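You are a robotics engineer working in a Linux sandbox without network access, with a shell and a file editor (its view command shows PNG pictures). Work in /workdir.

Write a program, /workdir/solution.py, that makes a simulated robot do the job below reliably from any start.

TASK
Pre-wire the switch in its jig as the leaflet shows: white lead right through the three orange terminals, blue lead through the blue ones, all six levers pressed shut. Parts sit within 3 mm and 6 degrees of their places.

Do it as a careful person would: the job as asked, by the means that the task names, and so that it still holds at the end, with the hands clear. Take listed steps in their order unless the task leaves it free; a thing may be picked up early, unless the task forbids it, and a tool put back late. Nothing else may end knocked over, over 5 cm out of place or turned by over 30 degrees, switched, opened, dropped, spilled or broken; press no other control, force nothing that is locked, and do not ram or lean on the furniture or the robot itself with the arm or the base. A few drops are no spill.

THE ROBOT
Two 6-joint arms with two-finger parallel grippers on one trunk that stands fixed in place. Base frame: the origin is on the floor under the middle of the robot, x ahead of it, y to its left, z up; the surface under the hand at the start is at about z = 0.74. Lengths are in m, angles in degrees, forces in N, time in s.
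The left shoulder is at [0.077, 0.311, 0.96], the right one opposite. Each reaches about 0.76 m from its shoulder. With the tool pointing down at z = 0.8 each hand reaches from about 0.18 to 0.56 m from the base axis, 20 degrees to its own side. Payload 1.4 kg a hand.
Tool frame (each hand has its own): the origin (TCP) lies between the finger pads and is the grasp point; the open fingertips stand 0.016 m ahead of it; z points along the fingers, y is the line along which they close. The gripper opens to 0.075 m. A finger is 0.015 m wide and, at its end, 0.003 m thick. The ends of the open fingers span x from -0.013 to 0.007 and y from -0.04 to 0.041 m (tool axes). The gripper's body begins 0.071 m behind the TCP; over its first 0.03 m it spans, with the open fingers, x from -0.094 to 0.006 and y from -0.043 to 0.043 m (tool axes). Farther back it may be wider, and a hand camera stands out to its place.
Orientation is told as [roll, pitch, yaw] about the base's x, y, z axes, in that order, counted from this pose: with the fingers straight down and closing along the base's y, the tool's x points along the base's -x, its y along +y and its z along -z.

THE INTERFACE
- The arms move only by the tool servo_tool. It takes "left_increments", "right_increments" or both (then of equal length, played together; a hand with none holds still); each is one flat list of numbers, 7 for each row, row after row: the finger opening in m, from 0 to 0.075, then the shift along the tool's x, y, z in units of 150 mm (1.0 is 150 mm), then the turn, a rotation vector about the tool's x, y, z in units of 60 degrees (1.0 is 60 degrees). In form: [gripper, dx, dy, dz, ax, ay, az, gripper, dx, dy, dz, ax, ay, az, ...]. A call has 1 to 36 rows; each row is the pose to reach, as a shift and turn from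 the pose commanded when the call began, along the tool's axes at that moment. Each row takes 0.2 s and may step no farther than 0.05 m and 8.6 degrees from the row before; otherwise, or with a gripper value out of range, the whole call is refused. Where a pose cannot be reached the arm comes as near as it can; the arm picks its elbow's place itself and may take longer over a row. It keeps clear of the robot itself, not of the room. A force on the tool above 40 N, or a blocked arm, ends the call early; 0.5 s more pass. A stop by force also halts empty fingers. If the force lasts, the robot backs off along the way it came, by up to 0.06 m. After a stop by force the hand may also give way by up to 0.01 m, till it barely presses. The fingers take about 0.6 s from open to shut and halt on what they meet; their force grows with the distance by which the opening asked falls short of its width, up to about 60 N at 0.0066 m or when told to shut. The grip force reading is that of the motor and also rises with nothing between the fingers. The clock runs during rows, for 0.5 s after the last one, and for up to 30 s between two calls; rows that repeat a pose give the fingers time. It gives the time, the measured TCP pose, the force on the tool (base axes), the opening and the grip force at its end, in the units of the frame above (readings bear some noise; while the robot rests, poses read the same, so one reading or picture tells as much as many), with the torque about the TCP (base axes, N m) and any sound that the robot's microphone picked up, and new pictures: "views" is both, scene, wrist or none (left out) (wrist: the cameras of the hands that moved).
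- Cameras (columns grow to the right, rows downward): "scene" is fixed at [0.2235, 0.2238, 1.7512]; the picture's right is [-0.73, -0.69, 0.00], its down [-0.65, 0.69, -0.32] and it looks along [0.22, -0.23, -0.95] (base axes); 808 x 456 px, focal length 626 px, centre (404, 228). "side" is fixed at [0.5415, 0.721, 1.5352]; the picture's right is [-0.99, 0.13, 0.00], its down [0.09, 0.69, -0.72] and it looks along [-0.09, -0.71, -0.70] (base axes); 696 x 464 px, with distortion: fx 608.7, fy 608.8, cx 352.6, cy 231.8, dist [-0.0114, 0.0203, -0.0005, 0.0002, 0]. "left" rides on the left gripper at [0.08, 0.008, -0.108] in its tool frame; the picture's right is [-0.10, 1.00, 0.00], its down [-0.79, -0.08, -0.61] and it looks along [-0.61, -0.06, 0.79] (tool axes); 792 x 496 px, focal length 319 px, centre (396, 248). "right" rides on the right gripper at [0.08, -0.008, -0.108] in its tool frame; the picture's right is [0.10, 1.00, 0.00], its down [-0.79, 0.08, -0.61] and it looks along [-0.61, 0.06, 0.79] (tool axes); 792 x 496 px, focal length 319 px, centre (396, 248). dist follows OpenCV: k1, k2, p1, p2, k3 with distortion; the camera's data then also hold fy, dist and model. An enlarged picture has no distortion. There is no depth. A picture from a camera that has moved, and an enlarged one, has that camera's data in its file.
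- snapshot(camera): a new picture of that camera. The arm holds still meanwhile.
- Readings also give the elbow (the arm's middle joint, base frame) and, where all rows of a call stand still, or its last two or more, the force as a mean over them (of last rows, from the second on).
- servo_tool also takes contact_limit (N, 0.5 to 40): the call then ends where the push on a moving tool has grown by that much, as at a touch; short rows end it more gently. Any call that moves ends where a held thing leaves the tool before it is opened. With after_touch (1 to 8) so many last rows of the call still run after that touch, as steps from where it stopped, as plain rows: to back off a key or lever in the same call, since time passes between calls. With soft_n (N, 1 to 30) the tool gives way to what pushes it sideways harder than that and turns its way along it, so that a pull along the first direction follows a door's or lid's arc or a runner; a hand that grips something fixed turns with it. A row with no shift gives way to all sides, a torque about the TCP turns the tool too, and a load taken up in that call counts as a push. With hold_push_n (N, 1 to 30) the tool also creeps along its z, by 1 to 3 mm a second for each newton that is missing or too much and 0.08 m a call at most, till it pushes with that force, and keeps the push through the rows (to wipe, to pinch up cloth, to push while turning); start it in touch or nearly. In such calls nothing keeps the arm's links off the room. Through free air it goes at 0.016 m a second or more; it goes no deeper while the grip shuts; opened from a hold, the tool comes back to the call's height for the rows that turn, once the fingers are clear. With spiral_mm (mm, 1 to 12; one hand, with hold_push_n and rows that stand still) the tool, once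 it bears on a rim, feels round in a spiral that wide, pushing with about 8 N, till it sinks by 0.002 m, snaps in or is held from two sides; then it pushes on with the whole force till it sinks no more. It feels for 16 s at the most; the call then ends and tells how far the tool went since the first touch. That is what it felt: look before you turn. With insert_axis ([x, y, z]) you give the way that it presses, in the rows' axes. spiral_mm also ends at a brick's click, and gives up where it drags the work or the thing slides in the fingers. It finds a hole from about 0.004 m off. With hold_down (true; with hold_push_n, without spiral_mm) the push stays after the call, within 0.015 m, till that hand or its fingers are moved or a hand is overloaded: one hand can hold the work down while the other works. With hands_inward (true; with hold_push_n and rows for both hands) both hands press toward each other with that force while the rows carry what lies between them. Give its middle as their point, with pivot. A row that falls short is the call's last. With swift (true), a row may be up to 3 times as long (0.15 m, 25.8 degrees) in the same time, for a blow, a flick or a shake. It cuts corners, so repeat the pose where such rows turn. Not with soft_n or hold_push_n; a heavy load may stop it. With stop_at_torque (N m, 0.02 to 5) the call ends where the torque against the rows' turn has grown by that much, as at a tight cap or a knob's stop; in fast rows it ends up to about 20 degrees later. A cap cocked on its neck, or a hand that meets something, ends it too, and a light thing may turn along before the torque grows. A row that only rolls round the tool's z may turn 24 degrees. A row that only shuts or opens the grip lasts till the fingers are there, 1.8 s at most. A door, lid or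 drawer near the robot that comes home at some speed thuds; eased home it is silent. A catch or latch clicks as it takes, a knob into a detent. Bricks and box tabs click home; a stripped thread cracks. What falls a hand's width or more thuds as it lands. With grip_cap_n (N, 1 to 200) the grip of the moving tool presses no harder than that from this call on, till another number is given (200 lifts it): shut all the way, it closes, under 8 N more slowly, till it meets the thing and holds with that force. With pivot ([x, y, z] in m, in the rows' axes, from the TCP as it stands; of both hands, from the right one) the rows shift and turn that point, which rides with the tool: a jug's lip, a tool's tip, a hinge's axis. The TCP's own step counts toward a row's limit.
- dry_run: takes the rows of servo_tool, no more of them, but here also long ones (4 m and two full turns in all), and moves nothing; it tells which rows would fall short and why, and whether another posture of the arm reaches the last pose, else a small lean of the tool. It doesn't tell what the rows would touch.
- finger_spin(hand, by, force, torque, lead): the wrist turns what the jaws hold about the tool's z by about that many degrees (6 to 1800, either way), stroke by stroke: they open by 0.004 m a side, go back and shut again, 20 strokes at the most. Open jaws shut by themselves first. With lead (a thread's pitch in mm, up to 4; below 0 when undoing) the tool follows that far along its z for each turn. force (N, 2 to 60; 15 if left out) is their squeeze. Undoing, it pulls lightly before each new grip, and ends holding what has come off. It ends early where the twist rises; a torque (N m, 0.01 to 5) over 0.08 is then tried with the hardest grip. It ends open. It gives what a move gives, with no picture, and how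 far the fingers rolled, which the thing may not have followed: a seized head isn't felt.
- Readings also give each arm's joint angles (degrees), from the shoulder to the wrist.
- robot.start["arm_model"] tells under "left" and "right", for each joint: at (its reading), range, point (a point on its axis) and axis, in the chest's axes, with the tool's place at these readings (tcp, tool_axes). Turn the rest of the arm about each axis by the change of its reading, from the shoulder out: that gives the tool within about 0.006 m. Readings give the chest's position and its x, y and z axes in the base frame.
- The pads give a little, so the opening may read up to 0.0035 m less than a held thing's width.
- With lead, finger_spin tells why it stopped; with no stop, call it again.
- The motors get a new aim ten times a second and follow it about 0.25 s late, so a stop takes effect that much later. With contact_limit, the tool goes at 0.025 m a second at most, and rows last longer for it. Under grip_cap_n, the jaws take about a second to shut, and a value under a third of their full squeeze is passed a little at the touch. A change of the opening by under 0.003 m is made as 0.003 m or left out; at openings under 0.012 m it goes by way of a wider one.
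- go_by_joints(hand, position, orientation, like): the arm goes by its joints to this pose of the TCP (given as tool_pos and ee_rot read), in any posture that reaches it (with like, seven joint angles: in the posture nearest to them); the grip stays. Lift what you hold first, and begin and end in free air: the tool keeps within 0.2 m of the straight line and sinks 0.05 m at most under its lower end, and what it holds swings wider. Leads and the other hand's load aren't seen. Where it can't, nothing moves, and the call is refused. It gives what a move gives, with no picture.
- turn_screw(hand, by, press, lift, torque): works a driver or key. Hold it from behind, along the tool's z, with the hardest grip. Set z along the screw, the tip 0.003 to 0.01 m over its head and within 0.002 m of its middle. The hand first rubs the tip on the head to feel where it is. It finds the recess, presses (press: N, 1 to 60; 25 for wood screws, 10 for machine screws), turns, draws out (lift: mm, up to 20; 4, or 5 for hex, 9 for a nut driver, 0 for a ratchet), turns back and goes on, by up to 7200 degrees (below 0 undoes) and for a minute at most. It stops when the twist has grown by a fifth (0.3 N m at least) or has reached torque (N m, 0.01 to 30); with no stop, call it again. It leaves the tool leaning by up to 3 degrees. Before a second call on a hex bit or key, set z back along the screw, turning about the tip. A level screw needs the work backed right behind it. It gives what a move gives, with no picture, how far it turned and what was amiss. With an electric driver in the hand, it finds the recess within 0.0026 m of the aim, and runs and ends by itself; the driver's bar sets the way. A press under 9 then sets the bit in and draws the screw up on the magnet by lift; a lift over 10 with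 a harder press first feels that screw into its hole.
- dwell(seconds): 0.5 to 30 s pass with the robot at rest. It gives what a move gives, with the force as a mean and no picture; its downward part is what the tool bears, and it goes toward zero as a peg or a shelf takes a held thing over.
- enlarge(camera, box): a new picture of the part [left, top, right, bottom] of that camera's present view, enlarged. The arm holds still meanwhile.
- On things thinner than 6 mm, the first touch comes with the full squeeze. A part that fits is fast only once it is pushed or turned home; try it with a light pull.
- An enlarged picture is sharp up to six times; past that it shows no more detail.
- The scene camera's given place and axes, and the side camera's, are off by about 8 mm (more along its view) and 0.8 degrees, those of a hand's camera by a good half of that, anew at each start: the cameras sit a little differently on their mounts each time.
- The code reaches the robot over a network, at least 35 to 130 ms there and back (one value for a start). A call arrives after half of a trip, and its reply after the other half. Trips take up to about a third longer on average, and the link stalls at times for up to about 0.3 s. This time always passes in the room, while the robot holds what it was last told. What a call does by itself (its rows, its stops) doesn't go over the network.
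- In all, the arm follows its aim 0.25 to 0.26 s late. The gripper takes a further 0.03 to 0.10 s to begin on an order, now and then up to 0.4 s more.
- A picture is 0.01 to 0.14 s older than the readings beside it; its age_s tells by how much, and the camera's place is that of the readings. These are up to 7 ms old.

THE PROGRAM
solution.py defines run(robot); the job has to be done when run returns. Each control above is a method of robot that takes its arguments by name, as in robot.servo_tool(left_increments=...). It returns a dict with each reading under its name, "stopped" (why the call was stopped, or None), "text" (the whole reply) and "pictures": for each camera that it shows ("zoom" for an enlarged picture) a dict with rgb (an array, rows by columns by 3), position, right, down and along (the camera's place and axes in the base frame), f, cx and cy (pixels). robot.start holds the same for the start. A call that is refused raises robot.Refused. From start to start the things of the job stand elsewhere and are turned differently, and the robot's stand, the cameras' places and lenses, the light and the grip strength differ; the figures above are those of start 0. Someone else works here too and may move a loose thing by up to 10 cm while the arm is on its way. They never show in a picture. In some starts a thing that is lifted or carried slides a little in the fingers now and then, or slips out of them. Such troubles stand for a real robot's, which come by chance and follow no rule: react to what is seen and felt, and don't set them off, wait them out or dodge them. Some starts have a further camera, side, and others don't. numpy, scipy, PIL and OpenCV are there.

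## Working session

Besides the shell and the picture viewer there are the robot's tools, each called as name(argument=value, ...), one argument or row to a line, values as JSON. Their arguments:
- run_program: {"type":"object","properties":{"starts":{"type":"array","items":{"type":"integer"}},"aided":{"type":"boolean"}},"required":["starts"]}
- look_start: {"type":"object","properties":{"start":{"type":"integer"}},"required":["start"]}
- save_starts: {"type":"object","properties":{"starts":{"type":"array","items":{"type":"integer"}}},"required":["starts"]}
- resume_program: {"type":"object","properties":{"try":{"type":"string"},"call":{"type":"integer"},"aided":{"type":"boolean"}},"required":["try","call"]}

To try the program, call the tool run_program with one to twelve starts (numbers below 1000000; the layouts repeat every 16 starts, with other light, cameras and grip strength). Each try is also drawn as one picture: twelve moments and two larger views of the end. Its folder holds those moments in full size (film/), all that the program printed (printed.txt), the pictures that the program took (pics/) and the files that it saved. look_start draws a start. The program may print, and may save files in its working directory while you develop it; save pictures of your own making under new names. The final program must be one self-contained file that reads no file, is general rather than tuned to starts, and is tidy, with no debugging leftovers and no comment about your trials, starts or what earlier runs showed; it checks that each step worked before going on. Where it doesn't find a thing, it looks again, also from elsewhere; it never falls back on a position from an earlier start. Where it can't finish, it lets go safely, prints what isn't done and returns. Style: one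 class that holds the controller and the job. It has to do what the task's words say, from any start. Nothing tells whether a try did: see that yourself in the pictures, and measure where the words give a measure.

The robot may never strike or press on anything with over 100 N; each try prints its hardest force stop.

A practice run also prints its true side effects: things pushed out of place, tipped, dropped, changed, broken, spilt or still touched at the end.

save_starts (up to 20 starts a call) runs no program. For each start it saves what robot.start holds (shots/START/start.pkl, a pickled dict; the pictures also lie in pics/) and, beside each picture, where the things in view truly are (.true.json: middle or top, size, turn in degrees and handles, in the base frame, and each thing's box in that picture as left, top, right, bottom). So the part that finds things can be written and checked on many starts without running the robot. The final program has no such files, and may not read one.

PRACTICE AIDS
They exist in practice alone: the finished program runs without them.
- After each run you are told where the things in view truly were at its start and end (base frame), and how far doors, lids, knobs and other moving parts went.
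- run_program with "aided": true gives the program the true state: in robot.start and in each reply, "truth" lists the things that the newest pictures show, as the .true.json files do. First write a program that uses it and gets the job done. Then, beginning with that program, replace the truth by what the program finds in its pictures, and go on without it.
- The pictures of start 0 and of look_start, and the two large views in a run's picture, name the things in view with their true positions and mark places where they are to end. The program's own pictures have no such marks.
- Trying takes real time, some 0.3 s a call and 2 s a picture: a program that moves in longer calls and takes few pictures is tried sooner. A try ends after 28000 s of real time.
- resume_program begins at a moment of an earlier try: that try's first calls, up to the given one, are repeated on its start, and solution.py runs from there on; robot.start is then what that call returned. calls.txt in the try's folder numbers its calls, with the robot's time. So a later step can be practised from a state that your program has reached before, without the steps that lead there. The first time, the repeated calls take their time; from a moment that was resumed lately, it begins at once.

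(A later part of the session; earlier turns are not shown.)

View /tmp/m.png

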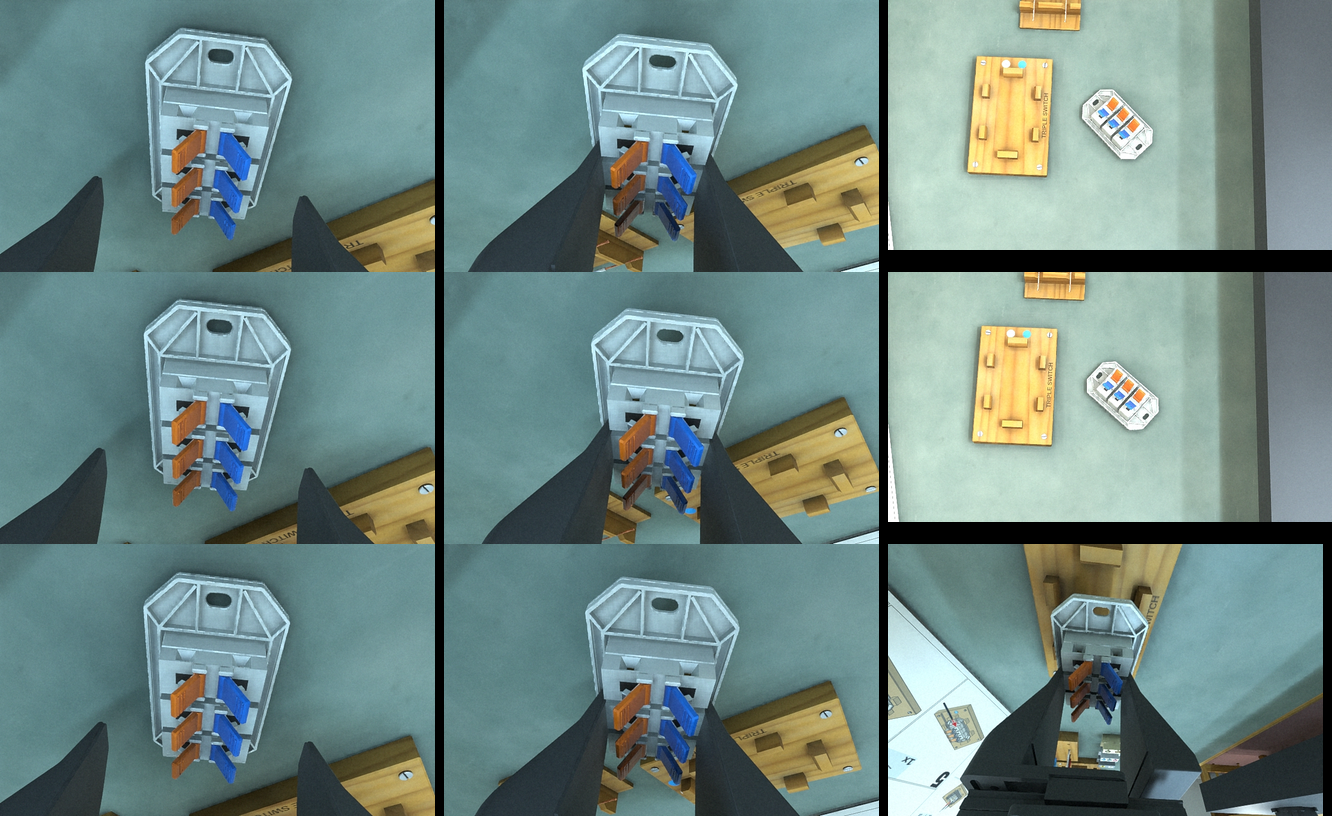

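```bash
cd /workdir && cmp solution.py /tmp/final_v10.py && cmp solution.py runs/074_start574/solution.py && echo same; cat src/b_vision.py; python3 - <<'E'
import ast,re
src=open('/workdir/solution.py').read(); tree=ast.parse(src)
names=[n.name for n in ast.walk(tree) if isinstance(n,(ast.FunctionDef,ast.ClassDef))]
for n in tree.body:
    if isinstance(n,ast.Assign):
        names+= [x.id for t in n.targets for x in ast.walk(t) if isinstance(x,ast.Name)]
    if isinstance(n,(ast.Import,ast.ImportFrom)): names+=[a.asname or a.name for a in n.names]
print('unused:',[n for n in names if len(re.findall(r'\b%s\b'%n,src))<2])
print('io:',re.findall(r'open\(|imwrite|pickle|truth|time\.sleep',src), 'prints:',re.findall(r'print\(.*',src))
print('classes:',[n.name for n in tree.body if isinstance(n,ast.ClassDef)], len(src.split('\n')))
E
```

```text
same

# ---------------------------------------------------------------- pictures

def bench_colour(rgb, usual=(112, 130, 118)):
    """The colour of the green bench in this picture, if enough of it shows."""
    some = cv2.blur(rgb, (3, 3))[::3, ::3].reshape(-1, 3) + 4.
    red, blue = np.log(some[:, 0] / some[:, 1]), np.log(some[:, 2] / some[:, 1])
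    green = (red + blue < -.14) & (-.45 < red) & (red < -.02) & (-.35 < blue) & (blue < .12) & (some[:, 1] > 50)
    return np.median(some[green], 0) if green.mean() > 0.03 else np.array(usual, float)


def project(view, points):
    local = carry(inv(view.T), points)
    return local[..., :2] / np.maximum(local[..., 2:], 0.01) * view.f + view.centre


def within(view, pixels, margin=0):
    return ((pixels > margin) & (pixels < np.array(view.rgb.shape[1::-1]) - 1 - margin)).all(-1)


def paint_odds(view, rgb):
    """For each colour in rgb, the probability of each paint."""
    logs = np.log((rgb + 4) / view.bench)
    traits = np.stack([logs[..., 0] - logs[..., 1], logs[..., 2] - logs[..., 1], logs[..., 1]], -1)
    miss = (traits[..., None, :] - PAINTS[:, :3]) / PAINTS[:, 3:]
    odds = (1 + (miss ** 2).sum(-1) / 6) ** -4.5 / PAINTS[:, 3:].prod(1)
    return odds / odds.sum(-1, keepdims=True)


def sample(view, pixels):
    return cv2.remap(view.rgb, pixels.astype(np.float32), None, cv2.INTER_LINEAR, borderMode=cv2.BORDER_REPLICATE)


def cast(things, eye, points):
    """Where (1 is at the point) and on what paint the rays from eye through the points first meet a thing."""
    nearest, paints = np.full(len(points), np.inf), np.full(len(points), BENCH)
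    for shape, T in things:
        origin, rays = carry(inv(T), eye), (points - eye) @ T[:3, :3]
        for faces, paint in zip(shape.planes, shape.paints):
            rate = faces[:, :3] @ rays.T
            at = -(faces[:, :3] @ origin + faces[:, 3])[:, None] / np.where(rate == 0, 1e-12, rate)
            enter, leave = np.where(rate < 0, at, -np.inf).max(0), np.where(rate >= 0, at, np.inf).min(0)
            hit = (enter < leave) & (enter > 0) & (enter < nearest)
            nearest[hit], paints[hit] = enter[hit], paint
    return nearest, paints


def outline(view, shape, T, others):
    """The edge points of the shape that this view should show between two paints."""
    eye, points = view.T[:3, 3], carry(T, shape.points)
    rays, pixels, normals = points - eye, project(view, points), shape.normals @ T[:3, :3].T
    rim = np.einsum('nkj,nj->nk', normals, rays).prod(1) < 0
    index = np.nonzero(rim & within(view, pixels, 3))[0]
    points, rays = points[index], rays[index]
    out = np.cross(rays, shape.tangents[index] @ T[:3, :3].T)
    out *= (np.sign((out * normals[index].sum(1)).sum(1)) / norm(out, axis=1))[:, None]
    things, depth = [(shape, T), *others], norm(rays, axis=1)
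    at_inner, inner = cast(things, eye, points - out * 0.01 * MM)
    at_outer, outer = cast(things, eye, points + out * 0.3 * MM)
    keep = (inner == shape.edge_paints[index]) & (inner != outer)
    keep &= (at_inner > 1 - 1.5 * MM / depth) & (at_outer > 1 - 3 * MM / depth)
    across = out[keep] @ view.T[:3, :2]
    return Record(points=shape.points[index[keep]], pixels=pixels[index[keep]], inner=inner[keep], outer=outer[keep],
                  across=across / norm(across, axis=1, keepdims=True))


def match(view, edge, reach):
    """How far across the outline (pixels) the picture shows each of its edges, and how surely (0 to 1)."""
    steps, rows = np.arange(-reach - 4, reach + 5), np.arange(len(edge.pixels))
    grid = edge.pixels[:, None] + steps[:, None] * edge.across[:, None]
    rgb = sum(sample(view, grid + k * edge.across[:, None, ::-1] * [1.2, -1.2]) for k in (-1, 0, 1)) / 3
    odds = uniform_filter1d(paint_odds(view, rgb), 3, axis=1)
    inner, outer = odds[rows, :, edge.inner], odds[rows, :, edge.outer]
    outer = outer + (1 - inner - outer) * np.where(edge.outer == BENCH, .4, .1)[:, None]
    likely = np.sqrt((inner[:, 1:-7] + .003) * (outer[:, 7:-1] + .003))
    slope = norm(rgb[:, 2:] - rgb[:, :-2], axis=2)
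    best = (likely * np.sqrt(slope[:, 3:-3]) * np.exp(-.5 * (steps[4:-4] / reach) ** 2)).argmax(1)
    peak = best + 2 + np.argmax([slope[rows, best + k] for k in (2, 3, 4)], 0)
    before, top, after = (slope[rows, peak + k] for k in (-1, 0, 1))
    nudge = np.clip((before - after) / (2 * np.minimum(before - 2 * top + after, -1e-3)), -.7, .7)
    return steps[peak + 1] + nudge, np.clip(likely[rows, best] * 2 - .3, 0, 1) * np.clip(top / 20, 0, 1)


def fit(view, shape, T, others, spread, start=None):
    """Lays the shape over the picture. T is the expected pose and spread its covariance; start is a better guess."""
    expected, hold = T, inv(spread)
    scale = view.f / norm(T[:3, 3] - view.T[:3, 3])
    doubt = np.sqrt(np.diag(spread)[:3].max()) + 0.04 * np.sqrt(np.diag(spread)[4:].max())
    reach = np.clip(2.5 * doubt, 3 * MM, 8 * MM) * scale
    if start is not None:
        T, reach = start, 4 * MM * scale
    for reach in [int(r) for r in reach / 2. ** np.arange(5) if r > 4] + [3, 3]:
        edge = outline(view, shape, T, others)
        if len(edge.pixels) < 12:
            return Record(T=expected, share=0, count=0, outlined=False)
        offset, sure = match(view, edge, reach)
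        seen = edge.pixels + offset[:, None] * edge.across
        for width in np.maximum(reach / np.array([1, 2, 3, 4]), 1):
            M = inv(view.T) @ T
            local = carry(M, edge.points)
            miss = ((seen - project(view, carry(T, edge.points))) * edge.across).sum(1)
            pull = np.c_[edge.across, -(edge.across * local[:, :2]).sum(1) / local[:, 2]] * view.f / local[:, 2:]
            J = np.c_[pull @ M[:3, :3], np.cross(edge.points, pull @ M[:3, :3])]
            weight = sure / (1 + (miss / width) ** 2) ** 2 / (2 * width) ** 2
            info = J.T @ (J * weight[:, None])
            step = solve(info + hold, J.T @ (weight * miss) - hold @ twist(inv(expected) @ T))
            T = T @ pose(step[:3], step[3:])
    good = (sure > .3) & (np.abs(miss) < max(1.5, 0.35 * MM * scale))
    return Record(T=T, info=info, share=good.mean(), count=good.sum(), outlined=True)


def marked(view, shape, T, others):
    """How well (0 to 1) the shape's blue parts, or else its main ones, show their paint: it tells look-alikes apart."""
    paint = BLUE if BLUE in shape.paints else shape.paints[0]
    points = carry(T, np.vstack([.3 * V + .7 * V.mean(0) for V, p in zip(shape.corners, shape.paints) if p == paint]))
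    pixels = project(view, points)
    shown = within(view, pixels) & (cast([(shape, T), *others], view.T[:3, 3], points)[1] == paint)
    return paint_odds(view, sample(view, pixels[None]))[0, shown, paint].sum() / max(shown.sum(), 8)


def guess(view, shape, T, others, spread):
    """Of many poses drawn round T with this covariance, the one whose outline shows best."""
    edge, random = outline(view, shape, T, others), np.random.default_rng(0)
    some, scale = slice(None, None, len(edge.points) // 100 + 1), MM * view.f / norm(T[:3, 3] - view.T[:3, 3])
    odds = cv2.GaussianBlur(paint_odds(view, view.rgb[::2, ::2]).astype(np.float32), (0, 0), max(scale / 3, .5))
    draws = np.zeros((1, 6))
    for shrink in (1, .4, .2, .1):
        draws = np.resize(draws[:30], (3000, 6)) + random.multivariate_normal(np.zeros(6), spread, 3000) * shrink
        turns = Rotation.from_rotvec(draws[:, 3:]).as_matrix()
        points = edge.points[some] @ turns.transpose(0, 2, 1) + draws[:, None, :3]
        pixels = project(view, carry(T, points)) + np.multiply.outer([-1, 2.5], edge.across[some] * scale)[:, None]
        column, row = np.moveaxis(np.clip(pixels / 2 + .5, 0, np.array(odds.shape[1::-1]) - 1).astype(int), -1, 0)
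        inside, outside = odds[row, column, edge.inner[some]]
        draws = draws[np.argsort((outside - inside).sum(1) + .3 * (draws @ inv(spread) * draws).sum(1))]
    return T @ pose(*draws[0].reshape(2, 3))


def lengthwise(view, shape, T, others, free):
    """The slide or, if it lies free, the turn end for end after which a lead shows its colours clearly better."""
    eye, xs = view.T[:3, 3], np.arange(-130, 130.1, .5) * MM
    points = carry(T, box(xs, [0], [0]))
    aside = np.cross(points - eye, T[:3, 0])
    aside *= 3.5 * MM / norm(aside, axis=1, keepdims=True)
    pixels = project(view, np.array([points, points - aside, points + aside]))
    odds = paint_odds(view, sample(view, pixels))
    shown = within(view, pixels).all(0) & (odds[0, :, DARK] < 0.5)
    shown &= cast(others, eye, points)[0] > 1 - 2 * MM / norm(points - eye, axis=1)
    bare = (odds[0] * odds[1:]).sum(-1).max(0)
    shifts, ways = np.array(list(product(xs[np.abs(xs) < 0.07], (1, -1) if free else [1]))).T
    along, score = (xs - shifts[:, None]) * ways[:, None], 10 * ways - np.abs(shifts) / 0.004
    for corners, paint in zip(shape.corners, shape.paints):
        covered = (along > corners[:, 0].min()) & (along < corners[:, 0].max())
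        score += covered @ (np.log((odds[0, :, paint] + .1) / (bare + .1)) * shown)
    best = score.argmax()
    if score[best] < score[(ways > 0) & (np.abs(shifts) < 1.1 * MM)].max() + 12:
        return None
    return pose((shifts[best], 0, 0)) @ yawed(np.pi * (ways[best] < 0))


def overhead(view, middle, cells, cell):
    """The picture spread on a level grid round middle: the grid's points and the odds of each paint there."""
    x, y = np.meshgrid(*(np.arange(-n, n + 1) * cell for n in cells))
    grid = np.dstack([x, y, 0 * x]) + middle
    pixels = project(view, grid)
    odds = np.where(within(view, pixels)[..., None], paint_odds(view, sample(view, pixels)), 1 / len(PAINTS))
    return grid, odds.astype(np.float32)


def search(view, shape, T, reach, turns, cell=2 * MM, count=3):
    """The poses, slid by up to reach and turned about the vertical from T, where the shape's paints fit best."""
    eye, origin = view.T[:3, 3], T[:3, 3]
    level = np.mean([carry(T, V)[:, 2].max() for V in shape.corners])
    half = int(norm(np.vstack(shape.corners), axis=1).max() / cell * 1.25) + 6
    cells = np.ceil(np.broadcast_to(reach, 2) / cell).astype(int)
    odds = cv2.GaussianBlur(overhead(view, np.r_[origin[:2], level], cells + half, cell)[1], (0, 0), .7)
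    poses, scores = [pose(origin) @ yawed(a) @ pose(-origin) @ T for a in turns], []
    for Q in poses:
        drawn = np.zeros((2 * half + 1,) * 2, np.uint8)
        for V, paint in sorted(zip([carry(Q, V) for V in shape.corners], shape.paints), key=lambda s: s[0][:, 2].max()):
            flat = eye[:2] + (V[:, :2] - eye[:2]) * (level - eye[2]) / (V[:, 2:] - eye[2])
            hull = cv2.convexHull((((flat - origin[:2]) / cell + half) * 16).astype(np.int32))
            cv2.fillConvexPoly(drawn, hull, paint, cv2.LINE_8, 4)
        ring = (cv2.dilate(drawn, np.ones((9, 9))) > 0) & (cv2.dilate(drawn, np.ones((3, 3))) == 0)
        layers = [(odds[..., paint].copy(), drawn == paint) for paint in np.unique(drawn)[1:]]
        weights = [np.sqrt(mask.sum()) for _, mask in layers]
        layers.append((1 - odds[..., shape.paints[0]], ring))
        means = [cv2.matchTemplate(layer, np.float32(mask / mask.sum()), cv2.TM_CCORR) for layer, mask in layers]
        scores.append(np.average(np.log(np.clip(means, 0, 1) + .02), 0, [*weights, sum(weights)]))
    best, turn, found = np.max(scores, 0), np.argmax(scores, 0), []
    for _ in range(count):
        row, column = np.unravel_index(best.argmax(), best.shape)
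        found.append(pose(np.r_[(np.array([column, row]) - cells) * cell, 0]) @ poses[turn[row, column]])
        cv2.circle(best, (int(column), int(row)), int(0.02 / cell), -9, -1)
    return found

unused: ['__init__']
io: [] prints: ["print('Mishap:', mishap)", "print('Not done:', words)"]
classes: ['Mishap', 'Wiring'] 1453
```

run_program(
  starts=[584,585,582,579,580,591,600,601,589,578,583,598],
)

```text
start 584: the program ran to its end; ended at 408 s after 237 calls; force stops 0; side effects: none; picture: runs/075_start584/film.png
truly, at the start (base frame, m): lever-terminal switch middle [0.496, 0.293, 0.754], turned 73.0 degrees; white bridge lead middle [0.502, -0.09, 0.765], turned -90.0 degrees; blue bridge lead middle [0.458, -0.09, 0.765], turned -90.0 degrees; grey bell push module middle [0.47, 0.49, 0.757], turned -90.0 degrees; white socket module middle [0.47, 0.435, 0.757], turned -90.0 degrees; cream switch module middle [0.47, 0.38, 0.757], turned -90.0 degrees; first orange terminal lever middle [0.493, 0.315, 0.776], turned to 60.0 degrees (shut 0.0, open 60.0); second orange terminal lever middle [0.487, 0.296, 0.776], turned to 60.0 degrees (shut 0.0, open 60.0); red pigtail middle [0.561, 0.484, 0.788], turned -90.0 degrees; brown pigtail middle [0.561, 0.453, 0.788], turned -90.0 degrees; third orange terminal lever middle [0.481, 0.277, 0.776], turned to 60.0 degrees (shut 0.0, open 60.0); white pigtail middle [0.562, 0.418, 0.788], turned -90.0 degrees; first blue terminal lever middle [0.511, 0.309, 0.776], turned to 60.0 degrees (shut 0.0, open 60.0); second blue terminal lever middle [0.505, 0.291, 0.776], turned to 60.0 degrees (shut 0.0, open 60.0); third blue terminal lever middle [0.499, 0.272, 0.776], turned to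 60.0 degrees (shut 0.0, open 60.0); blue pigtail middle [0.597, 0.484, 0.788], turned -90.0 degrees
truly, at the end (base frame, m): lever-terminal switch middle [0.525, 0.101, 0.772], turned -91.0 degrees; white bridge lead middle [0.536, 0.07, 0.781], turned -91.0 degrees; blue bridge lead middle [0.513, 0.07, 0.781], turned -91.0 degrees; white socket module middle [0.47, 0.435, 0.757], turned -90.0 degrees; grey bell push module middle [0.47, 0.49, 0.757], turned -90.0 degrees; cream switch module middle [0.47, 0.38, 0.757], turned -90.0 degrees; brown pigtail middle [0.561, 0.453, 0.788], turned -90.0 degrees; white pigtail middle [0.562, 0.418, 0.788], turned -90.0 degrees; red pigtail middle [0.561, 0.484, 0.788], turned -90.0 degrees; green pigtail middle [0.597, 0.45, 0.788], turned -90.0 degrees; black pigtail middle [0.598, 0.418, 0.788], turned -90.0 degrees; blue pigtail middle [0.597, 0.484, 0.788], turned -90.0 degrees; yellow pigtail middle [0.598, 0.386, 0.788], turned -90.0 degrees; third blue terminal lever middle [0.511, 0.12, 0.787], turned to 0.0 degrees (shut 0.0, open 60.0)
truly, parts that move: first orange terminal lever turns from 0 (shut) to 60 (open) degrees: 60 at the start, 0 to 60 on the way, -0 at the end; second orange terminal lever turns from 0 (shut) to 60 (open) degrees: 60 at the start, 0 to 60 on the way, -0 at the end; third orange terminal lever turns from 0 (shut) to 60 (open) degrees: 60 at the start, 0 to 60 on the way, 0 at the end; first blue terminal lever turns from 0 (shut) to 60 (open) degrees: 60 at the start, 0 to 60 on the way, 0 at the end; second blue terminal lever turns from 0 (shut) to 60 (open) degrees: 60 at the start, 0 to 60 on the way, 0 at the end; third blue terminal lever turns from 0 (shut) to 60 (open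) degrees: 60 at the start, 0 to 60 on the way, 0 at the end

start 585: the program ran to its end; ended at 600 s after 339 calls; force stops 0; side effects: none; picture: runs/075_start585/film.png
truly, at the start (base frame, m): lever-terminal switch middle [0.502, 0.3, 0.754], turned 178.0 degrees; white bridge lead middle [0.452, -0.09, 0.765], turned -90.0 degrees; blue bridge lead middle [0.408, -0.09, 0.765], turned -90.0 degrees; grey bell push module middle [0.42, 0.49, 0.757], turned -90.0 degrees; white socket module middle [0.42, 0.435, 0.757], turned -90.0 degrees; cream switch module middle [0.42, 0.38, 0.757], turned -90.0 degrees; red pigtail middle [0.511, 0.484, 0.788], turned -90.0 degrees; brown pigtail middle [0.512, 0.452, 0.788], turned -90.0 degrees; white pigtail middle [0.512, 0.418, 0.788], turned -90.0 degrees; first blue terminal lever middle [0.482, 0.31, 0.776], turned to 60.0 degrees (shut 0.0, open 60.0); blue pigtail middle [0.547, 0.483, 0.788], turned -90.0 degrees; green pigtail middle [0.547, 0.45, 0.788], turned -90.0 degrees; first orange terminal lever middle [0.482, 0.291, 0.776], turned to 60.0 degrees (shut 0.0, open 60.0); black pigtail middle [0.548, 0.418, 0.788], turned -90.0 degrees; second blue terminal lever middle [0.502, 0.309, 0.776], turned to 60.0 degrees (shut 0.0, open 60.0); yellow pigtail middle [0.548, 0.386, 0.788], turned -90.0 degrees
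truly, at the end (base frame, m): lever-terminal switch middle [0.476, 0.101, 0.772], turned -90.0 degrees; white bridge lead middle [0.487, 0.07, 0.781], turned -90.0 degrees; blue bridge lead middle [0.464, 0.07, 0.781], turned -91.0 degrees; white socket module middle [0.42, 0.435, 0.757], turned -90.0 degrees; grey bell push module middle [0.42, 0.49, 0.757], turned -90.0 degrees; cream switch module middle [0.42, 0.38, 0.757], turned -90.0 degrees; brown pigtail middle [0.512, 0.452, 0.788], turned -90.0 degrees; red pigtail middle [0.511, 0.484, 0.788], turned -90.0 degrees; white pigtail middle [0.512, 0.418, 0.788], turned -90.0 degrees; green pigtail middle [0.547, 0.45, 0.788], turned -90.0 degrees; blue pigtail middle [0.547, 0.483, 0.788], turned -90.0 degrees; black pigtail middle [0.548, 0.418, 0.788], turned -90.0 degrees; yellow pigtail middle [0.548, 0.386, 0.788], turned -90.0 degrees; third blue terminal lever middle [0.462, 0.12, 0.787], turned to 0.0 degrees (shut 0.0, open 60.0); third orange terminal lever middle [0.489, 0.12, 0.787], turned to -0.0 degrees (shut 0.0, open 60.0); second blue terminal lever middle [0.462, 0.101, 0.787], turned to 0.0 degrees (shut 0.0, open 60.0)
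truly, parts that move: first blue terminal lever turns from 0 (shut) to 60 (open) degrees: 60 at the start, 0 to 60 on the way, 0 at the end; first orange terminal lever turns from 0 (shut) to 60 (open) degrees: 60 at the start, 0 to 60 on the way, -0 at the end; second blue terminal lever turns from 0 (shut) to 60 (open) degrees: 60 at the start, 0 to 60 on the way, 0 at the end; second orange terminal lever turns from 0 (shut) to 60 (open) degrees: 60 at the start, 0 to 60 on the way, -0 at the end; third orange terminal lever turns from 0 (shut) to 60 (open) degrees: 60 at the start, 0 to 60 on the way, -0 at the end; third blue terminal lever turns from 0 (shut) to 60 (open) degrees: 60 at the start, 0 to 60 on the way, 0 at the end
Mishap: the switch lies badly in the fingers

start 582: the program ran to its end; ended at 422 s after 249 calls; force stops 0; side effects: none; picture: runs/075_start582/film.png
truly, at the start (base frame, m): lever-terminal switch middle [0.568, 0.193, 0.754], turned 163.0 degrees; white bridge lead middle [0.502, -0.19, 0.765], turned -90.0 degrees; blue bridge lead middle [0.458, -0.19, 0.765], turned -90.0 degrees; grey bell push module middle [0.47, 0.39, 0.757], turned -90.0 degrees; white socket module middle [0.47, 0.335, 0.757], turned -90.0 degrees; cream switch module middle [0.47, 0.28, 0.757], turned -90.0 degrees; red pigtail middle [0.561, 0.384, 0.788], turned -90.0 degrees; brown pigtail middle [0.562, 0.352, 0.788], turned -90.0 degrees; white pigtail middle [0.562, 0.318, 0.788], turned -90.0 degrees; blue pigtail middle [0.597, 0.383, 0.788], turned -90.0 degrees; green pigtail middle [0.597, 0.35, 0.788], turned -90.0 degrees; black pigtail middle [0.598, 0.318, 0.788], turned -90.0 degrees; yellow pigtail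 middle [0.598, 0.286, 0.788], turned -90.0 degrees; white face plate middle [0.49, 0.705, 0.757], turned -90.0 degrees; first blue terminal lever middle [0.552, 0.207, 0.776], turned to 60.0 degrees (shut 0.0, open 60.0); first orange terminal lever middle [0.546, 0.189, 0.776], turned to 60.0 degrees (shut 0.0, open 60.0)
truly, at the end (base frame, m): lever-terminal switch middle [0.525, 0.001, 0.772], turned -90.0 degrees; white bridge lead middle [0.535, -0.03, 0.781], turned -91.0 degrees; blue bridge lead middle [0.514, -0.03, 0.781], turned -89.0 degrees; grey bell push module middle [0.47, 0.39, 0.757], turned -90.0 degrees; white socket module middle [0.47, 0.335, 0.757], turned -90.0 degrees; cream switch module middle [0.47, 0.28, 0.757], turned -90.0 degrees; red pigtail middle [0.561, 0.384, 0.788], turned -90.0 degrees; brown pigtail middle [0.562, 0.352, 0.788], turned -90.0 degrees; white pigtail middle [0.562, 0.318, 0.788], turned -90.0 degrees; blue pigtail middle [0.597, 0.383, 0.788], turned -90.0 degrees; green pigtail middle [0.597, 0.35, 0.788], turned -90.0 degrees; white face plate middle [0.49, 0.705, 0.757], turned -90.0 degrees; first blue terminal lever middle [0.511, -0.019, 0.787], turned to 0.0 degrees (shut 0.0, open 60.0); black pigtail middle [0.598, 0.318, 0.788], turned -90.0 degrees; second blue terminal lever middle [0.511, 0.001, 0.787], turned to 0.0 degrees (shut 0.0, open 60.0); yellow pigtail middle [0.598, 0.286, 0.788], turned -90.0 degrees
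truly, parts that move: first blue terminal lever turns from 0 (shut) to 60 (open) degrees: 60 at the start, 0 to 60 on the way, 0 at the end; first orange terminal lever turns from 0 (shut) to 60 (open) degrees: 60 at the start, 0 to 60 on the way, -0 at the end; second orange terminal lever turns from 0 (shut) to 60 (open) degrees: 60 at the start, 0 to 60 on the way, -0 at the end; third orange terminal lever turns from 0 (shut) to 60 (open) degrees: 60 at the start, 0 to 60 on the way, 0 at the end; second blue terminal lever turns from 0 (shut) to 60 (open) degrees: 60 at the start, 0 to 60 on the way, 0 at the end; third blue terminal lever turns from 0 (shut) to 60 (open) degrees: 60 at the start, 0 to 60 on the way, 0.3 at the end

start 579: the program ran to its end; ended at 436 s after 265 calls; force stops 0; side effects: none; picture: runs/075_start579/film.png
truly, at the start (base frame, m): lever-terminal switch middle [0.497, 0.184, 0.754], turned -147.0 degrees; white bridge lead middle [0.502, -0.19, 0.765], turned -90.0 degrees; blue bridge lead middle [0.458, -0.19, 0.765], turned -90.0 degrees; grey bell push module middle [0.47, 0.39, 0.757], turned -90.0 degrees; white socket module middle [0.47, 0.335, 0.757], turned -90.0 degrees; cream switch module middle [0.47, 0.28, 0.757], turned -90.0 degrees; red pigtail middle [0.561, 0.384, 0.788], turned -90.0 degrees; brown pigtail middle [0.562, 0.352, 0.788], turned -90.0 degrees; white pigtail middle [0.562, 0.318, 0.788], turned -90.0 degrees; blue pigtail middle [0.597, 0.383, 0.788], turned -90.0 degrees; green pigtail middle [0.597, 0.35, 0.788], turned -90.0 degrees; first blue terminal lever middle [0.475, 0.182, 0.776], turned to 60.0 degrees (shut 0.0, open 60.0); second blue terminal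 lever middle [0.492, 0.192, 0.776], turned to 60.0 degrees (shut 0.0, open 60.0); third blue terminal lever middle [0.508, 0.203, 0.776], turned to 60.0 degrees (shut 0.0, open 60.0); black pigtail middle [0.598, 0.318, 0.788], turned -90.0 degrees; first orange terminal lever middle [0.486, 0.166, 0.776], turned to 60.0 degrees (shut 0.0, open 60.0)
truly, at the end (base frame, m): lever-terminal switch middle [0.525, -0.001, 0.772], turned -90.0 degrees; white bridge lead middle [0.536, -0.031, 0.781], turned -90.0 degrees; blue bridge lead middle [0.514, -0.031, 0.781], turned -89.0 degrees; grey bell push module middle [0.47, 0.39, 0.757], turned -90.0 degrees; white socket module middle [0.47, 0.335, 0.757], turned -90.0 degrees; cream switch module middle [0.47, 0.28, 0.757], turned -90.0 degrees; red pigtail middle [0.561, 0.384, 0.788], turned -90.0 degrees; brown pigtail middle [0.562, 0.352, 0.788], turned -90.0 degrees; white pigtail middle [0.562, 0.318, 0.788], turned -90.0 degrees; blue pigtail middle [0.597, 0.383, 0.788], turned -90.0 degrees; green pigtail middle [0.597, 0.35, 0.788], turned -90.0 degrees; white face plate middle [0.49, 0.705, 0.757], turned -90.0 degrees; black pigtail middle [0.598, 0.318, 0.788], turned -90.0 degrees; first blue terminal lever middle [0.511, -0.02, 0.787], turned to 0.0 degrees (shut 0.0, open 60.0); yellow pigtail middle [0.598, 0.286, 0.788], turned -90.0 degrees; second blue terminal lever middle [0.511, -0.001, 0.787], turned to 0.1 degrees (shut 0.0, open 60.0)
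truly, parts that move: first blue terminal lever turns from 0 (shut) to 60 (open) degrees: 60 at the start, 0 to 60 on the way, 0 at the end; second blue terminal lever turns from 0 (shut) to 60 (open) degrees: 60 at the start, 0 to 60 on the way, 0.1 at the end; third blue terminal lever turns from 0 (shut) to 60 (open) degrees: 60 at the start, 0 to 60 on the way, 0 at the end; first orange terminal lever turns from 0 (shut) to 60 (open) degrees: 60 at the start, 0 to 60 on the way, -0 at the end; second orange terminal lever turns from 0 (shut) to 60 (open) degrees: 60 at the start, 0 to 60 on the way, -0 at the end; third orange terminal lever turns from 0 (shut) to 60 (open) degrees: 60 at the start, 0 to 60 on the way, 0 at the end

start 580: the program ran to its end; ended at 396 s after 236 calls; force stops 0; side effects: none; picture: runs/075_start580/film.png
truly, at the start (base frame, m): lever-terminal switch middle [0.504, 0.208, 0.754], turned -54.0 degrees; white bridge lead middle [0.502, -0.14, 0.765], turned -90.0 degrees; blue bridge lead middle [0.458, -0.14, 0.765], turned -90.0 degrees; grey bell push module middle [0.47, 0.44, 0.757], turned -90.0 degrees; white socket module middle [0.47, 0.385, 0.757], turned -90.0 degrees; cream switch module middle [0.47, 0.33, 0.757], turned -90.0 degrees; red pigtail middle [0.561, 0.434, 0.788], turned -90.0 degrees; brown pigtail middle [0.561, 0.403, 0.788], turned -90.0 degrees; white pigtail middle [0.562, 0.368, 0.788], turned -90.0 degrees; third blue terminal lever middle [0.485, 0.218, 0.776], turned to 60.0 degrees (shut 0.0, open 60.0); blue pigtail middle [0.597, 0.434, 0.788], turned -90.0 degrees; third orange terminal lever middle [0.5, 0.229, 0.776], turned to 60.0 degrees (shut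 0.0, open 60.0); green pigtail middle [0.597, 0.4, 0.788], turned -90.0 degrees; black pigtail middle [0.598, 0.368, 0.788], turned -90.0 degrees; second blue terminal lever middle [0.496, 0.203, 0.776], turned to 60.0 degrees (shut 0.0, open 60.0); second orange terminal lever middle [0.511, 0.214, 0.776], turned to 60.0 degrees (shut 0.0, open 60.0)
truly, at the end (base frame, m): lever-terminal switch middle [0.525, 0.051, 0.772], turned -90.0 degrees; white bridge lead middle [0.535, 0.02, 0.781], turned -91.0 degrees; blue bridge lead middle [0.513, 0.02, 0.781], turned -91.0 degrees; grey bell push module middle [0.47, 0.44, 0.757], turned -90.0 degrees; white socket module middle [0.47, 0.385, 0.757], turned -90.0 degrees; cream switch module middle [0.47, 0.33, 0.757], turned -90.0 degrees; red pigtail middle [0.561, 0.434, 0.788], turned -90.0 degrees; brown pigtail middle [0.561, 0.403, 0.788], turned -90.0 degrees; white pigtail middle [0.562, 0.368, 0.788], turned -90.0 degrees; blue pigtail middle [0.597, 0.434, 0.788], turned -90.0 degrees; green pigtail middle [0.597, 0.4, 0.788], turned -90.0 degrees; black pigtail middle [0.598, 0.368, 0.788], turned -90.0 degrees; yellow pigtail middle [0.598, 0.336, 0.788], turned -90.0 degrees; first blue terminal lever middle [0.511, 0.031, 0.787], turned to 0.0 degrees (shut 0.0, open 60.0); white face plate middle [0.49, 0.755, 0.757], turned -90.0 degrees
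truly, parts that move: third blue terminal lever turns from 0 (shut) to 60 (open) degrees: 60 at the start, 0.1 to 60 on the way, 0.2 at the end; third orange terminal lever turns from 0 (shut) to 60 (open) degrees: 60 at the start, 0 to 60 on the way, -0 at the end; second blue terminal lever turns from 0 (shut) to 60 (open) degrees: 60 at the start, 0 to 60 on the way, 0 at the end; second orange terminal lever turns from 0 (shut) to 60 (open) degrees: 60 at the start, 0 to 60 on the way, -0 at the end; first blue terminal lever turns from 0 (shut) to 60 (open) degrees: 60 at the start, 0 to 60 on the way, 0 at the end; first orange terminal lever turns from 0 (shut) to 60 (open) degrees: 60 at the start, 0 to 60 on the way, -0 at the end

start 591: the program ran to its end; ended at 401 s after 240 calls; force stops 0; side effects: none; picture: runs/075_start591/film.png
truly, at the start (base frame, m): lever-terminal switch middle [0.505, 0.173, 0.754], turned -124.0 degrees; white bridge lead middle [0.502, -0.19, 0.765], turned -90.0 degrees; blue bridge lead middle [0.458, -0.19, 0.765], turned -90.0 degrees; grey bell push module middle [0.47, 0.39, 0.757], turned -90.0 degrees; white socket module middle [0.47, 0.335, 0.757], turned -90.0 degrees; cream switch module middle [0.47, 0.28, 0.757], turned -90.0 degrees; red pigtail middle [0.561, 0.384, 0.788], turned -90.0 degrees; brown pigtail middle [0.562, 0.352, 0.788], turned -90.0 degrees; white pigtail middle [0.562, 0.318, 0.788], turned -90.0 degrees; blue pigtail middle [0.597, 0.383, 0.788], turned -90.0 degrees; green pigtail middle [0.597, 0.35, 0.788], turned -90.0 degrees; black pigtail middle [0.598, 0.318, 0.788], turned -90.0 degrees; third blue terminal lever middle [0.509, 0.195, 0.776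], turned to 60.0 degrees (shut 0.0, open 60.0); second blue terminal lever middle [0.498, 0.179, 0.776], turned to 60.0 degrees (shut 0.0, open 60.0); first blue terminal lever middle [0.487, 0.163, 0.776], turned to 60.0 degrees (shut 0.0, open 60.0); yellow pigtail middle [0.598, 0.286, 0.788], turned -90.0 degrees
truly, at the end (base frame, m): lever-terminal switch middle [0.525, 0.0, 0.772], turned -91.0 degrees; white bridge lead middle [0.536, -0.031, 0.781], turned -90.0 degrees; blue bridge lead middle [0.514, -0.03, 0.781], turned -91.0 degrees; grey bell push module middle [0.47, 0.39, 0.757], turned -90.0 degrees; white socket module middle [0.47, 0.335, 0.757], turned -90.0 degrees; cream switch module middle [0.47, 0.28, 0.757], turned -90.0 degrees; red pigtail middle [0.561, 0.384, 0.788], turned -90.0 degrees; brown pigtail middle [0.562, 0.352, 0.788], turned -90.0 degrees; white pigtail middle [0.562, 0.318, 0.788], turned -90.0 degrees; blue pigtail middle [0.597, 0.383, 0.788], turned -90.0 degrees; white face plate middle [0.49, 0.705, 0.757], turned -90.0 degrees; green pigtail middle [0.597, 0.35, 0.788], turned -90.0 degrees; first blue terminal lever middle [0.511, -0.019, 0.787], turned to 0.0 degrees (shut 0.0, open 60.0); black pigtail middle [0.598, 0.318, 0.788], turned -90.0 degrees; second blue terminal lever middle [0.511, 0.001, 0.787], turned to 0.0 degrees (shut 0.0, open 60.0); first orange terminal lever middle [0.538, -0.019, 0.787], turned to -0.0 degrees (shut 0.0, open 60.0)
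truly, parts that move: third blue terminal lever turns from 0 (shut) to 60 (open) degrees: 60 at the start, 0 to 60 on the way, 0 at the end; second blue terminal lever turns from 0 (shut) to 60 (open) degrees: 60 at the start, 0 to 60 on the way, 0 at the end; first blue terminal lever turns from 0 (shut) to 60 (open) degrees: 60 at the start, 0 to 60 on the way, 0 at the end; first orange terminal lever turns from 0 (shut) to 60 (open) degrees: 60 at the start, 0 to 60 on the way, -0 at the end; second orange terminal lever turns from 0 (shut) to 60 (open) degrees: 60 at the start, 0 to 60 on the way, -0 at the end; third orange terminal lever turns from 0 (shut) to 60 (open) degrees: 60 at the start, 0 to 60 on the way, -0 at the end

start 600: the program ran to its end; ended at 375 s after 220 calls; force stops 0; side effects: none; picture: runs/075_start600/film.png
truly, at the start (base frame, m): lever-terminal switch middle [0.496, 0.293, 0.754], turned 73.0 degrees; white bridge lead middle [0.502, -0.09, 0.765], turned -90.0 degrees; blue bridge lead middle [0.458, -0.09, 0.765], turned -90.0 degrees; grey bell push module middle [0.47, 0.49, 0.757], turned -90.0 degrees; white socket module middle [0.47, 0.435, 0.757], turned -90.0 degrees; cream switch module middle [0.47, 0.38, 0.757], turned -90.0 degrees; first orange terminal lever middle [0.493, 0.315, 0.776], turned to 60.0 degrees (shut 0.0, open 60.0); second orange terminal lever middle [0.487, 0.296, 0.776], turned to 60.0 degrees (shut 0.0, open 60.0); red pigtail middle [0.561, 0.484, 0.788], turned -90.0 degrees; third orange terminal lever middle [0.481, 0.277, 0.776], turned to 60.0 degrees (shut 0.0, open 60.0); brown pigtail middle [0.561, 0.453, 0.788], turned -90.0 degrees; first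 blue terminal lever middle [0.511, 0.309, 0.776], turned to 60.0 degrees (shut 0.0, open 60.0); white pigtail middle [0.562, 0.418, 0.788], turned -90.0 degrees; second blue terminal lever middle [0.505, 0.291, 0.776], turned to 60.0 degrees (shut 0.0, open 60.0); third blue terminal lever middle [0.499, 0.272, 0.776], turned to 60.0 degrees (shut 0.0, open 60.0); blue pigtail middle [0.597, 0.484, 0.788], turned -90.0 degrees
truly, at the end (base frame, m): lever-terminal switch middle [0.525, 0.101, 0.772], turned -90.0 degrees; white bridge lead middle [0.536, 0.07, 0.781], turned -91.0 degrees; blue bridge lead middle [0.514, 0.07, 0.781], turned -91.0 degrees; white socket module middle [0.47, 0.435, 0.757], turned -90.0 degrees; grey bell push module middle [0.47, 0.49, 0.757], turned -90.0 degrees; cream switch module middle [0.47, 0.38, 0.757], turned -90.0 degrees; brown pigtail middle [0.561, 0.453, 0.788], turned -90.0 degrees; red pigtail middle [0.561, 0.484, 0.788], turned -90.0 degrees; white pigtail middle [0.562, 0.418, 0.788], turned -90.0 degrees; green pigtail middle [0.597, 0.45, 0.788], turned -90.0 degrees; blue pigtail middle [0.597, 0.484, 0.788], turned -90.0 degrees; black pigtail middle [0.598, 0.418, 0.788], turned -90.0 degrees; yellow pigtail middle [0.598, 0.386, 0.788], turned -90.0 degrees
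truly, parts that move: first orange terminal lever turns from 0 (shut) to 60 (open) degrees: 60 at the start, 0 to 60 on the way, -0 at the end; second orange terminal lever turns from 0 (shut) to 60 (open) degrees: 60 at the start, 0 to 60 on the way, -0 at the end; third orange terminal lever turns from 0 (shut) to 60 (open) degrees: 60 at the start, 0 to 60 on the way, 0 at the end; first blue terminal lever turns from 0 (shut) to 60 (open) degrees: 60 at the start, 0 to 60 on the way, 0 at the end; second blue terminal lever turns from 0 (shut) to 60 (open) degrees: 60 at the start, 0 to 60 on the way, 0 at the end; third blue terminal lever turns from 0 (shut) to 60 (open) degrees: 60 at the start, 0 to 60 on the way, 0 at the end

start 601: the program ran to its end; ended at 371 s after 229 calls; force stops 0; side effects: none; picture: runs/075_start601/film.png
truly, at the start (base frame, m): lever-terminal switch middle [0.501, 0.3, 0.754], turned 178.0 degrees; white bridge lead middle [0.452, -0.09, 0.765], turned -90.0 degrees; blue bridge lead middle [0.408, -0.09, 0.765], turned -90.0 degrees; grey bell push module middle [0.42, 0.49, 0.757], turned -90.0 degrees; white socket module middle [0.42, 0.435, 0.757], turned -90.0 degrees; cream switch module middle [0.42, 0.38, 0.757], turned -90.0 degrees; red pigtail middle [0.511, 0.484, 0.788], turned -90.0 degrees; brown pigtail middle [0.511, 0.452, 0.788], turned -90.0 degrees; white pigtail middle [0.512, 0.418, 0.788], turned -90.0 degrees; first blue terminal lever middle [0.482, 0.31, 0.776], turned to 60.0 degrees (shut 0.0, open 60.0); blue pigtail middle [0.547, 0.484, 0.788], turned -90.0 degrees; green pigtail middle [0.547, 0.45, 0.788], turned -90.0 degrees; first orange terminal lever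 middle [0.482, 0.291, 0.776], turned to 60.0 degrees (shut 0.0, open 60.0); black pigtail middle [0.548, 0.418, 0.788], turned -90.0 degrees; second blue terminal lever middle [0.502, 0.309, 0.776], turned to 60.0 degrees (shut 0.0, open 60.0); yellow pigtail middle [0.548, 0.386, 0.788], turned -90.0 degrees
truly, at the end (base frame, m): lever-terminal switch middle [0.475, 0.101, 0.772], turned -90.0 degrees; white bridge lead middle [0.485, 0.07, 0.781], turned -91.0 degrees; blue bridge lead middle [0.463, 0.07, 0.781], turned -91.0 degrees; white socket module middle [0.42, 0.435, 0.757], turned -90.0 degrees; grey bell push module middle [0.42, 0.49, 0.757], turned -90.0 degrees; cream switch module middle [0.42, 0.38, 0.757], turned -90.0 degrees; brown pigtail middle [0.511, 0.452, 0.788], turned -90.0 degrees; red pigtail middle [0.511, 0.484, 0.788], turned -90.0 degrees; white pigtail middle [0.512, 0.418, 0.788], turned -90.0 degrees; green pigtail middle [0.547, 0.45, 0.788], turned -90.0 degrees; blue pigtail middle [0.547, 0.484, 0.788], turned -90.0 degrees; black pigtail middle [0.548, 0.418, 0.788], turned -90.0 degrees; yellow pigtail middle [0.548, 0.386, 0.788], turned -90.0 degrees; third blue terminal lever middle [0.461, 0.12, 0.787], turned to 0.0 degrees (shut 0.0, open 60.0); third orange terminal lever middle [0.489, 0.12, 0.787], turned to 0.0 degrees (shut 0.0, open 60.0); second blue terminal lever middle [0.461, 0.101, 0.787], turned to 0.0 degrees (shut 0.0, open 60.0)
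truly, parts that move: first blue terminal lever turns from 0 (shut) to 60 (open) degrees: 60 at the start, 0 to 60 on the way, 0 at the end; first orange terminal lever turns from 0 (shut) to 60 (open) degrees: 60 at the start, 0 to 60 on the way, -0 at the end; second blue terminal lever turns from 0 (shut) to 60 (open) degrees: 60 at the start, 0 to 60 on the way, 0 at the end; second orange terminal lever turns from 0 (shut) to 60 (open) degrees: 60 at the start, 0 to 60 on the way, -0 at the end; third orange terminal lever turns from 0 (shut) to 60 (open) degrees: 60 at the start, 0 to 60 on the way, 0 at the end; third blue terminal lever turns from 0 (shut) to 60 (open) degrees: 60 at the start, 0 to 60 on the way, 0 at the end

start 589: the program ran to its end; ended at 443 s after 261 calls; force stops 0; side effects: none; picture: runs/075_start589/film.png
truly, at the start (base frame, m): lever-terminal switch middle [0.453, 0.077, 0.754], turned -141.0 degrees; white bridge lead middle [0.502, -0.24, 0.765], turned -90.0 degrees; blue bridge lead middle [0.458, -0.24, 0.765], turned -90.0 degrees; grey bell push module middle [0.47, 0.34, 0.757], turned -90.0 degrees; white socket module middle [0.47, 0.285, 0.757], turned -90.0 degrees; cream switch module middle [0.47, 0.23, 0.757], turned -90.0 degrees; red pigtail middle [0.561, 0.334, 0.788], turned -90.0 degrees; brown pigtail middle [0.562, 0.303, 0.788], turned -90.0 degrees; white pigtail middle [0.562, 0.268, 0.788], turned -90.0 degrees; blue pigtail middle [0.597, 0.334, 0.788], turned -90.0 degrees; green pigtail middle [0.597, 0.3, 0.788], turned -90.0 degrees; white face plate middle [0.49, 0.655, 0.757], turned -90.0 degrees; black pigtail middle [0.598, 0.268, 0.788], turned -90.0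 degrees; first orange terminal lever middle [0.443, 0.058, 0.776], turned to 60.0 degrees (shut 0.0, open 60.0); first blue terminal lever middle [0.432, 0.072, 0.776], turned to 60.0 degrees (shut 0.0, open 60.0); yellow pigtail middle [0.598, 0.236, 0.788], turned -90.0 degrees
truly, at the end (base frame, m): lever-terminal switch middle [0.526, -0.05, 0.772], turned -90.0 degrees; white bridge lead middle [0.537, -0.08, 0.781], turned -90.0 degrees; blue bridge lead middle [0.514, -0.08, 0.781], turned -91.0 degrees; grey bell push module middle [0.47, 0.34, 0.757], turned -90.0 degrees; white socket module middle [0.47, 0.285, 0.757], turned -90.0 degrees; cream switch module middle [0.47, 0.23, 0.757], turned -90.0 degrees; first blue terminal lever middle [0.512, -0.069, 0.787], turned to 0.0 degrees (shut 0.0, open 60.0); white face plate middle [0.49, 0.655, 0.757], turned -90.0 degrees; red pigtail middle [0.561, 0.334, 0.788], turned -90.0 degrees; second blue terminal lever middle [0.512, -0.05, 0.787], turned to 0.0 degrees (shut 0.0, open 60.0); brown pigtail middle [0.562, 0.303, 0.788], turned -90.0 degrees; first orange terminal lever middle [0.539, -0.069, 0.787], turned to -0.0 degrees (shut 0.0, open 60.0); third blue terminal lever middle [0.512, -0.03, 0.787], turned to 0.0 degrees (shut 0.0, open 60.0); second orange terminal lever middle [0.539, -0.05, 0.787], turned to -0.0 degrees (shut 0.0, open 60.0); white pigtail middle [0.562, 0.268, 0.788], turned -90.0 degrees; blue pigtail middle [0.597, 0.334, 0.788], turned -90.0 degrees
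truly, parts that move: first orange terminal lever turns from 0 (shut) to 60 (open) degrees: 60 at the start, 0 to 60 on the way, -0 at the end; first blue terminal lever turns from 0 (shut) to 60 (open) degrees: 60 at the start, 0 to 60 on the way, 0 at the end; second orange terminal lever turns from 0 (shut) to 60 (open) degrees: 60 at the start, 0 to 60 on the way, -0 at the end; second blue terminal lever turns from 0 (shut) to 60 (open) degrees: 60 at the start, 0 to 60 on the way, 0 at the end; third orange terminal lever turns from 0 (shut) to 60 (open) degrees: 60 at the start, 0 to 60 on the way, -0 at the end; third blue terminal lever turns from 0 (shut) to 60 (open) degrees: 60 at the start, 0 to 60 on the way, 0 at the end

start 578: the program ran to its end; ended at 595 s after 339 calls; force stops 0; side effects: none; picture: runs/075_start578/film.png
truly, at the start (base frame, m): lever-terminal switch middle [0.438, 0.061, 0.754], turned 129.0 degrees; white bridge lead middle [0.452, -0.29, 0.765], turned -90.0 degrees; blue bridge lead middle [0.408, -0.29, 0.765], turned -90.0 degrees; grey bell push module middle [0.42, 0.29, 0.757], turned -90.0 degrees; white socket module middle [0.42, 0.235, 0.757], turned -90.0 degrees; red pigtail middle [0.511, 0.284, 0.788], turned -90.0 degrees; cream switch module middle [0.42, 0.18, 0.757], turned -90.0 degrees; blue pigtail middle [0.547, 0.283, 0.788], turned -90.0 degrees; green pigtail middle [0.547, 0.25, 0.788], turned -90.0 degrees; white face plate middle [0.44, 0.605, 0.757], turned -90.0 degrees; black pigtail middle [0.548, 0.218, 0.788], turned -90.0 degrees; first blue terminal lever middle [0.433, 0.082, 0.776], turned to 60.0 degrees (shut 0.0, open 60.0); first orange terminal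 lever middle [0.418, 0.071, 0.776], turned to 60.0 degrees (shut 0.0, open 60.0); second blue terminal lever middle [0.445, 0.067, 0.776], turned to 60.0 degrees (shut 0.0, open 60.0); second orange terminal lever middle [0.431, 0.055, 0.776], turned to 60.0 degrees (shut 0.0, open 60.0); third blue terminal lever middle [0.458, 0.052, 0.776], turned to 60.0 degrees (shut 0.0, open 60.0)
truly, at the end (base frame, m): lever-terminal switch middle [0.475, -0.101, 0.772], turned -90.0 degrees; white bridge lead middle [0.486, -0.131, 0.781], turned -90.0 degrees; blue bridge lead middle [0.464, -0.131, 0.781], turned -91.0 degrees; grey bell push module middle [0.42, 0.29, 0.757], turned -90.0 degrees; first blue terminal lever middle [0.462, -0.12, 0.787], turned to 0.0 degrees (shut 0.0, open 60.0); white face plate middle [0.44, 0.605, 0.757], turned -90.0 degrees; second blue terminal lever middle [0.462, -0.101, 0.787], turned to 0.0 degrees (shut 0.0, open 60.0); first orange terminal lever middle [0.489, -0.12, 0.787], turned to -0.0 degrees (shut 0.0, open 60.0); third blue terminal lever middle [0.462, -0.081, 0.787], turned to 0.1 degrees (shut 0.0, open 60.0); white socket module middle [0.42, 0.235, 0.757], turned -90.0 degrees; second orange terminal lever middle [0.489, -0.1, 0.787], turned to -0.0 degrees (shut 0.0, open 60.0); red pigtail middle [0.511, 0.284, 0.788], turned -90.0 degrees; third orange terminal lever middle [0.489, -0.081, 0.787], turned to -0.0 degrees (shut 0.0, open 60.0); brown pigtail middle [0.512, 0.252, 0.788], turned -90.0 degrees; cream switch module middle [0.42, 0.18, 0.757], turned -90.0 degrees; blue pigtail middle [0.547, 0.283, 0.788], turned -90.0 degrees
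truly, parts that move: first blue terminal lever turns from 0 (shut) to 60 (open) degrees: 60 at the start, 0 to 60 on the way, 0 at the end; first orange terminal lever turns from 0 (shut) to 60 (open) degrees: 60 at the start, 0 to 60 on the way, -0 at the end; second blue terminal lever turns from 0 (shut) to 60 (open) degrees: 60 at the start, 0 to 60 on the way, 0 at the end; second orange terminal lever turns from 0 (shut) to 60 (open) degrees: 60 at the start, 0 to 60 on the way, -0 at the end; third blue terminal lever turns from 0 (shut) to 60 (open) degrees: 60 at the start, 0.1 to 60 on the way, 0.1 at the end; third orange terminal lever turns from 0 (shut) to 60 (open) degrees: 60 at the start, 0 to 60 on the way, -0 at the end

start 583: the program ran to its end; ended at 447 s after 252 calls; force stops 0; side effects: none; picture: runs/075_start583/film.png
truly, at the start (base frame, m): lever-terminal switch middle [0.509, 0.111, 0.754], turned 69.0 degrees; white bridge lead middle [0.502, -0.24, 0.765], turned -90.0 degrees; blue bridge lead middle [0.458, -0.24, 0.765], turned -90.0 degrees; grey bell push module middle [0.47, 0.34, 0.757], turned -90.0 degrees; white socket module middle [0.47, 0.285, 0.757], turned -90.0 degrees; cream switch module middle [0.47, 0.23, 0.757], turned -90.0 degrees; red pigtail middle [0.561, 0.334, 0.788], turned -90.0 degrees; brown pigtail middle [0.562, 0.302, 0.788], turned -90.0 degrees; white pigtail middle [0.562, 0.268, 0.788], turned -90.0 degrees; blue pigtail middle [0.597, 0.333, 0.788], turned -90.0 degrees; green pigtail middle [0.597, 0.3, 0.788], turned -90.0 degrees; white face plate middle [0.49, 0.655, 0.757], turned -90.0 degrees; black pigtail middle [0.598, 0.268, 0.788], turned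 -90.0 degrees; yellow pigtail middle [0.598, 0.236, 0.788], turned -90.0 degrees; first orange terminal lever middle [0.507, 0.133, 0.776], turned to 60.0 degrees (shut 0.0, open 60.0); second orange terminal lever middle [0.5, 0.114, 0.776], turned to 60.0 degrees (shut 0.0, open 60.0)
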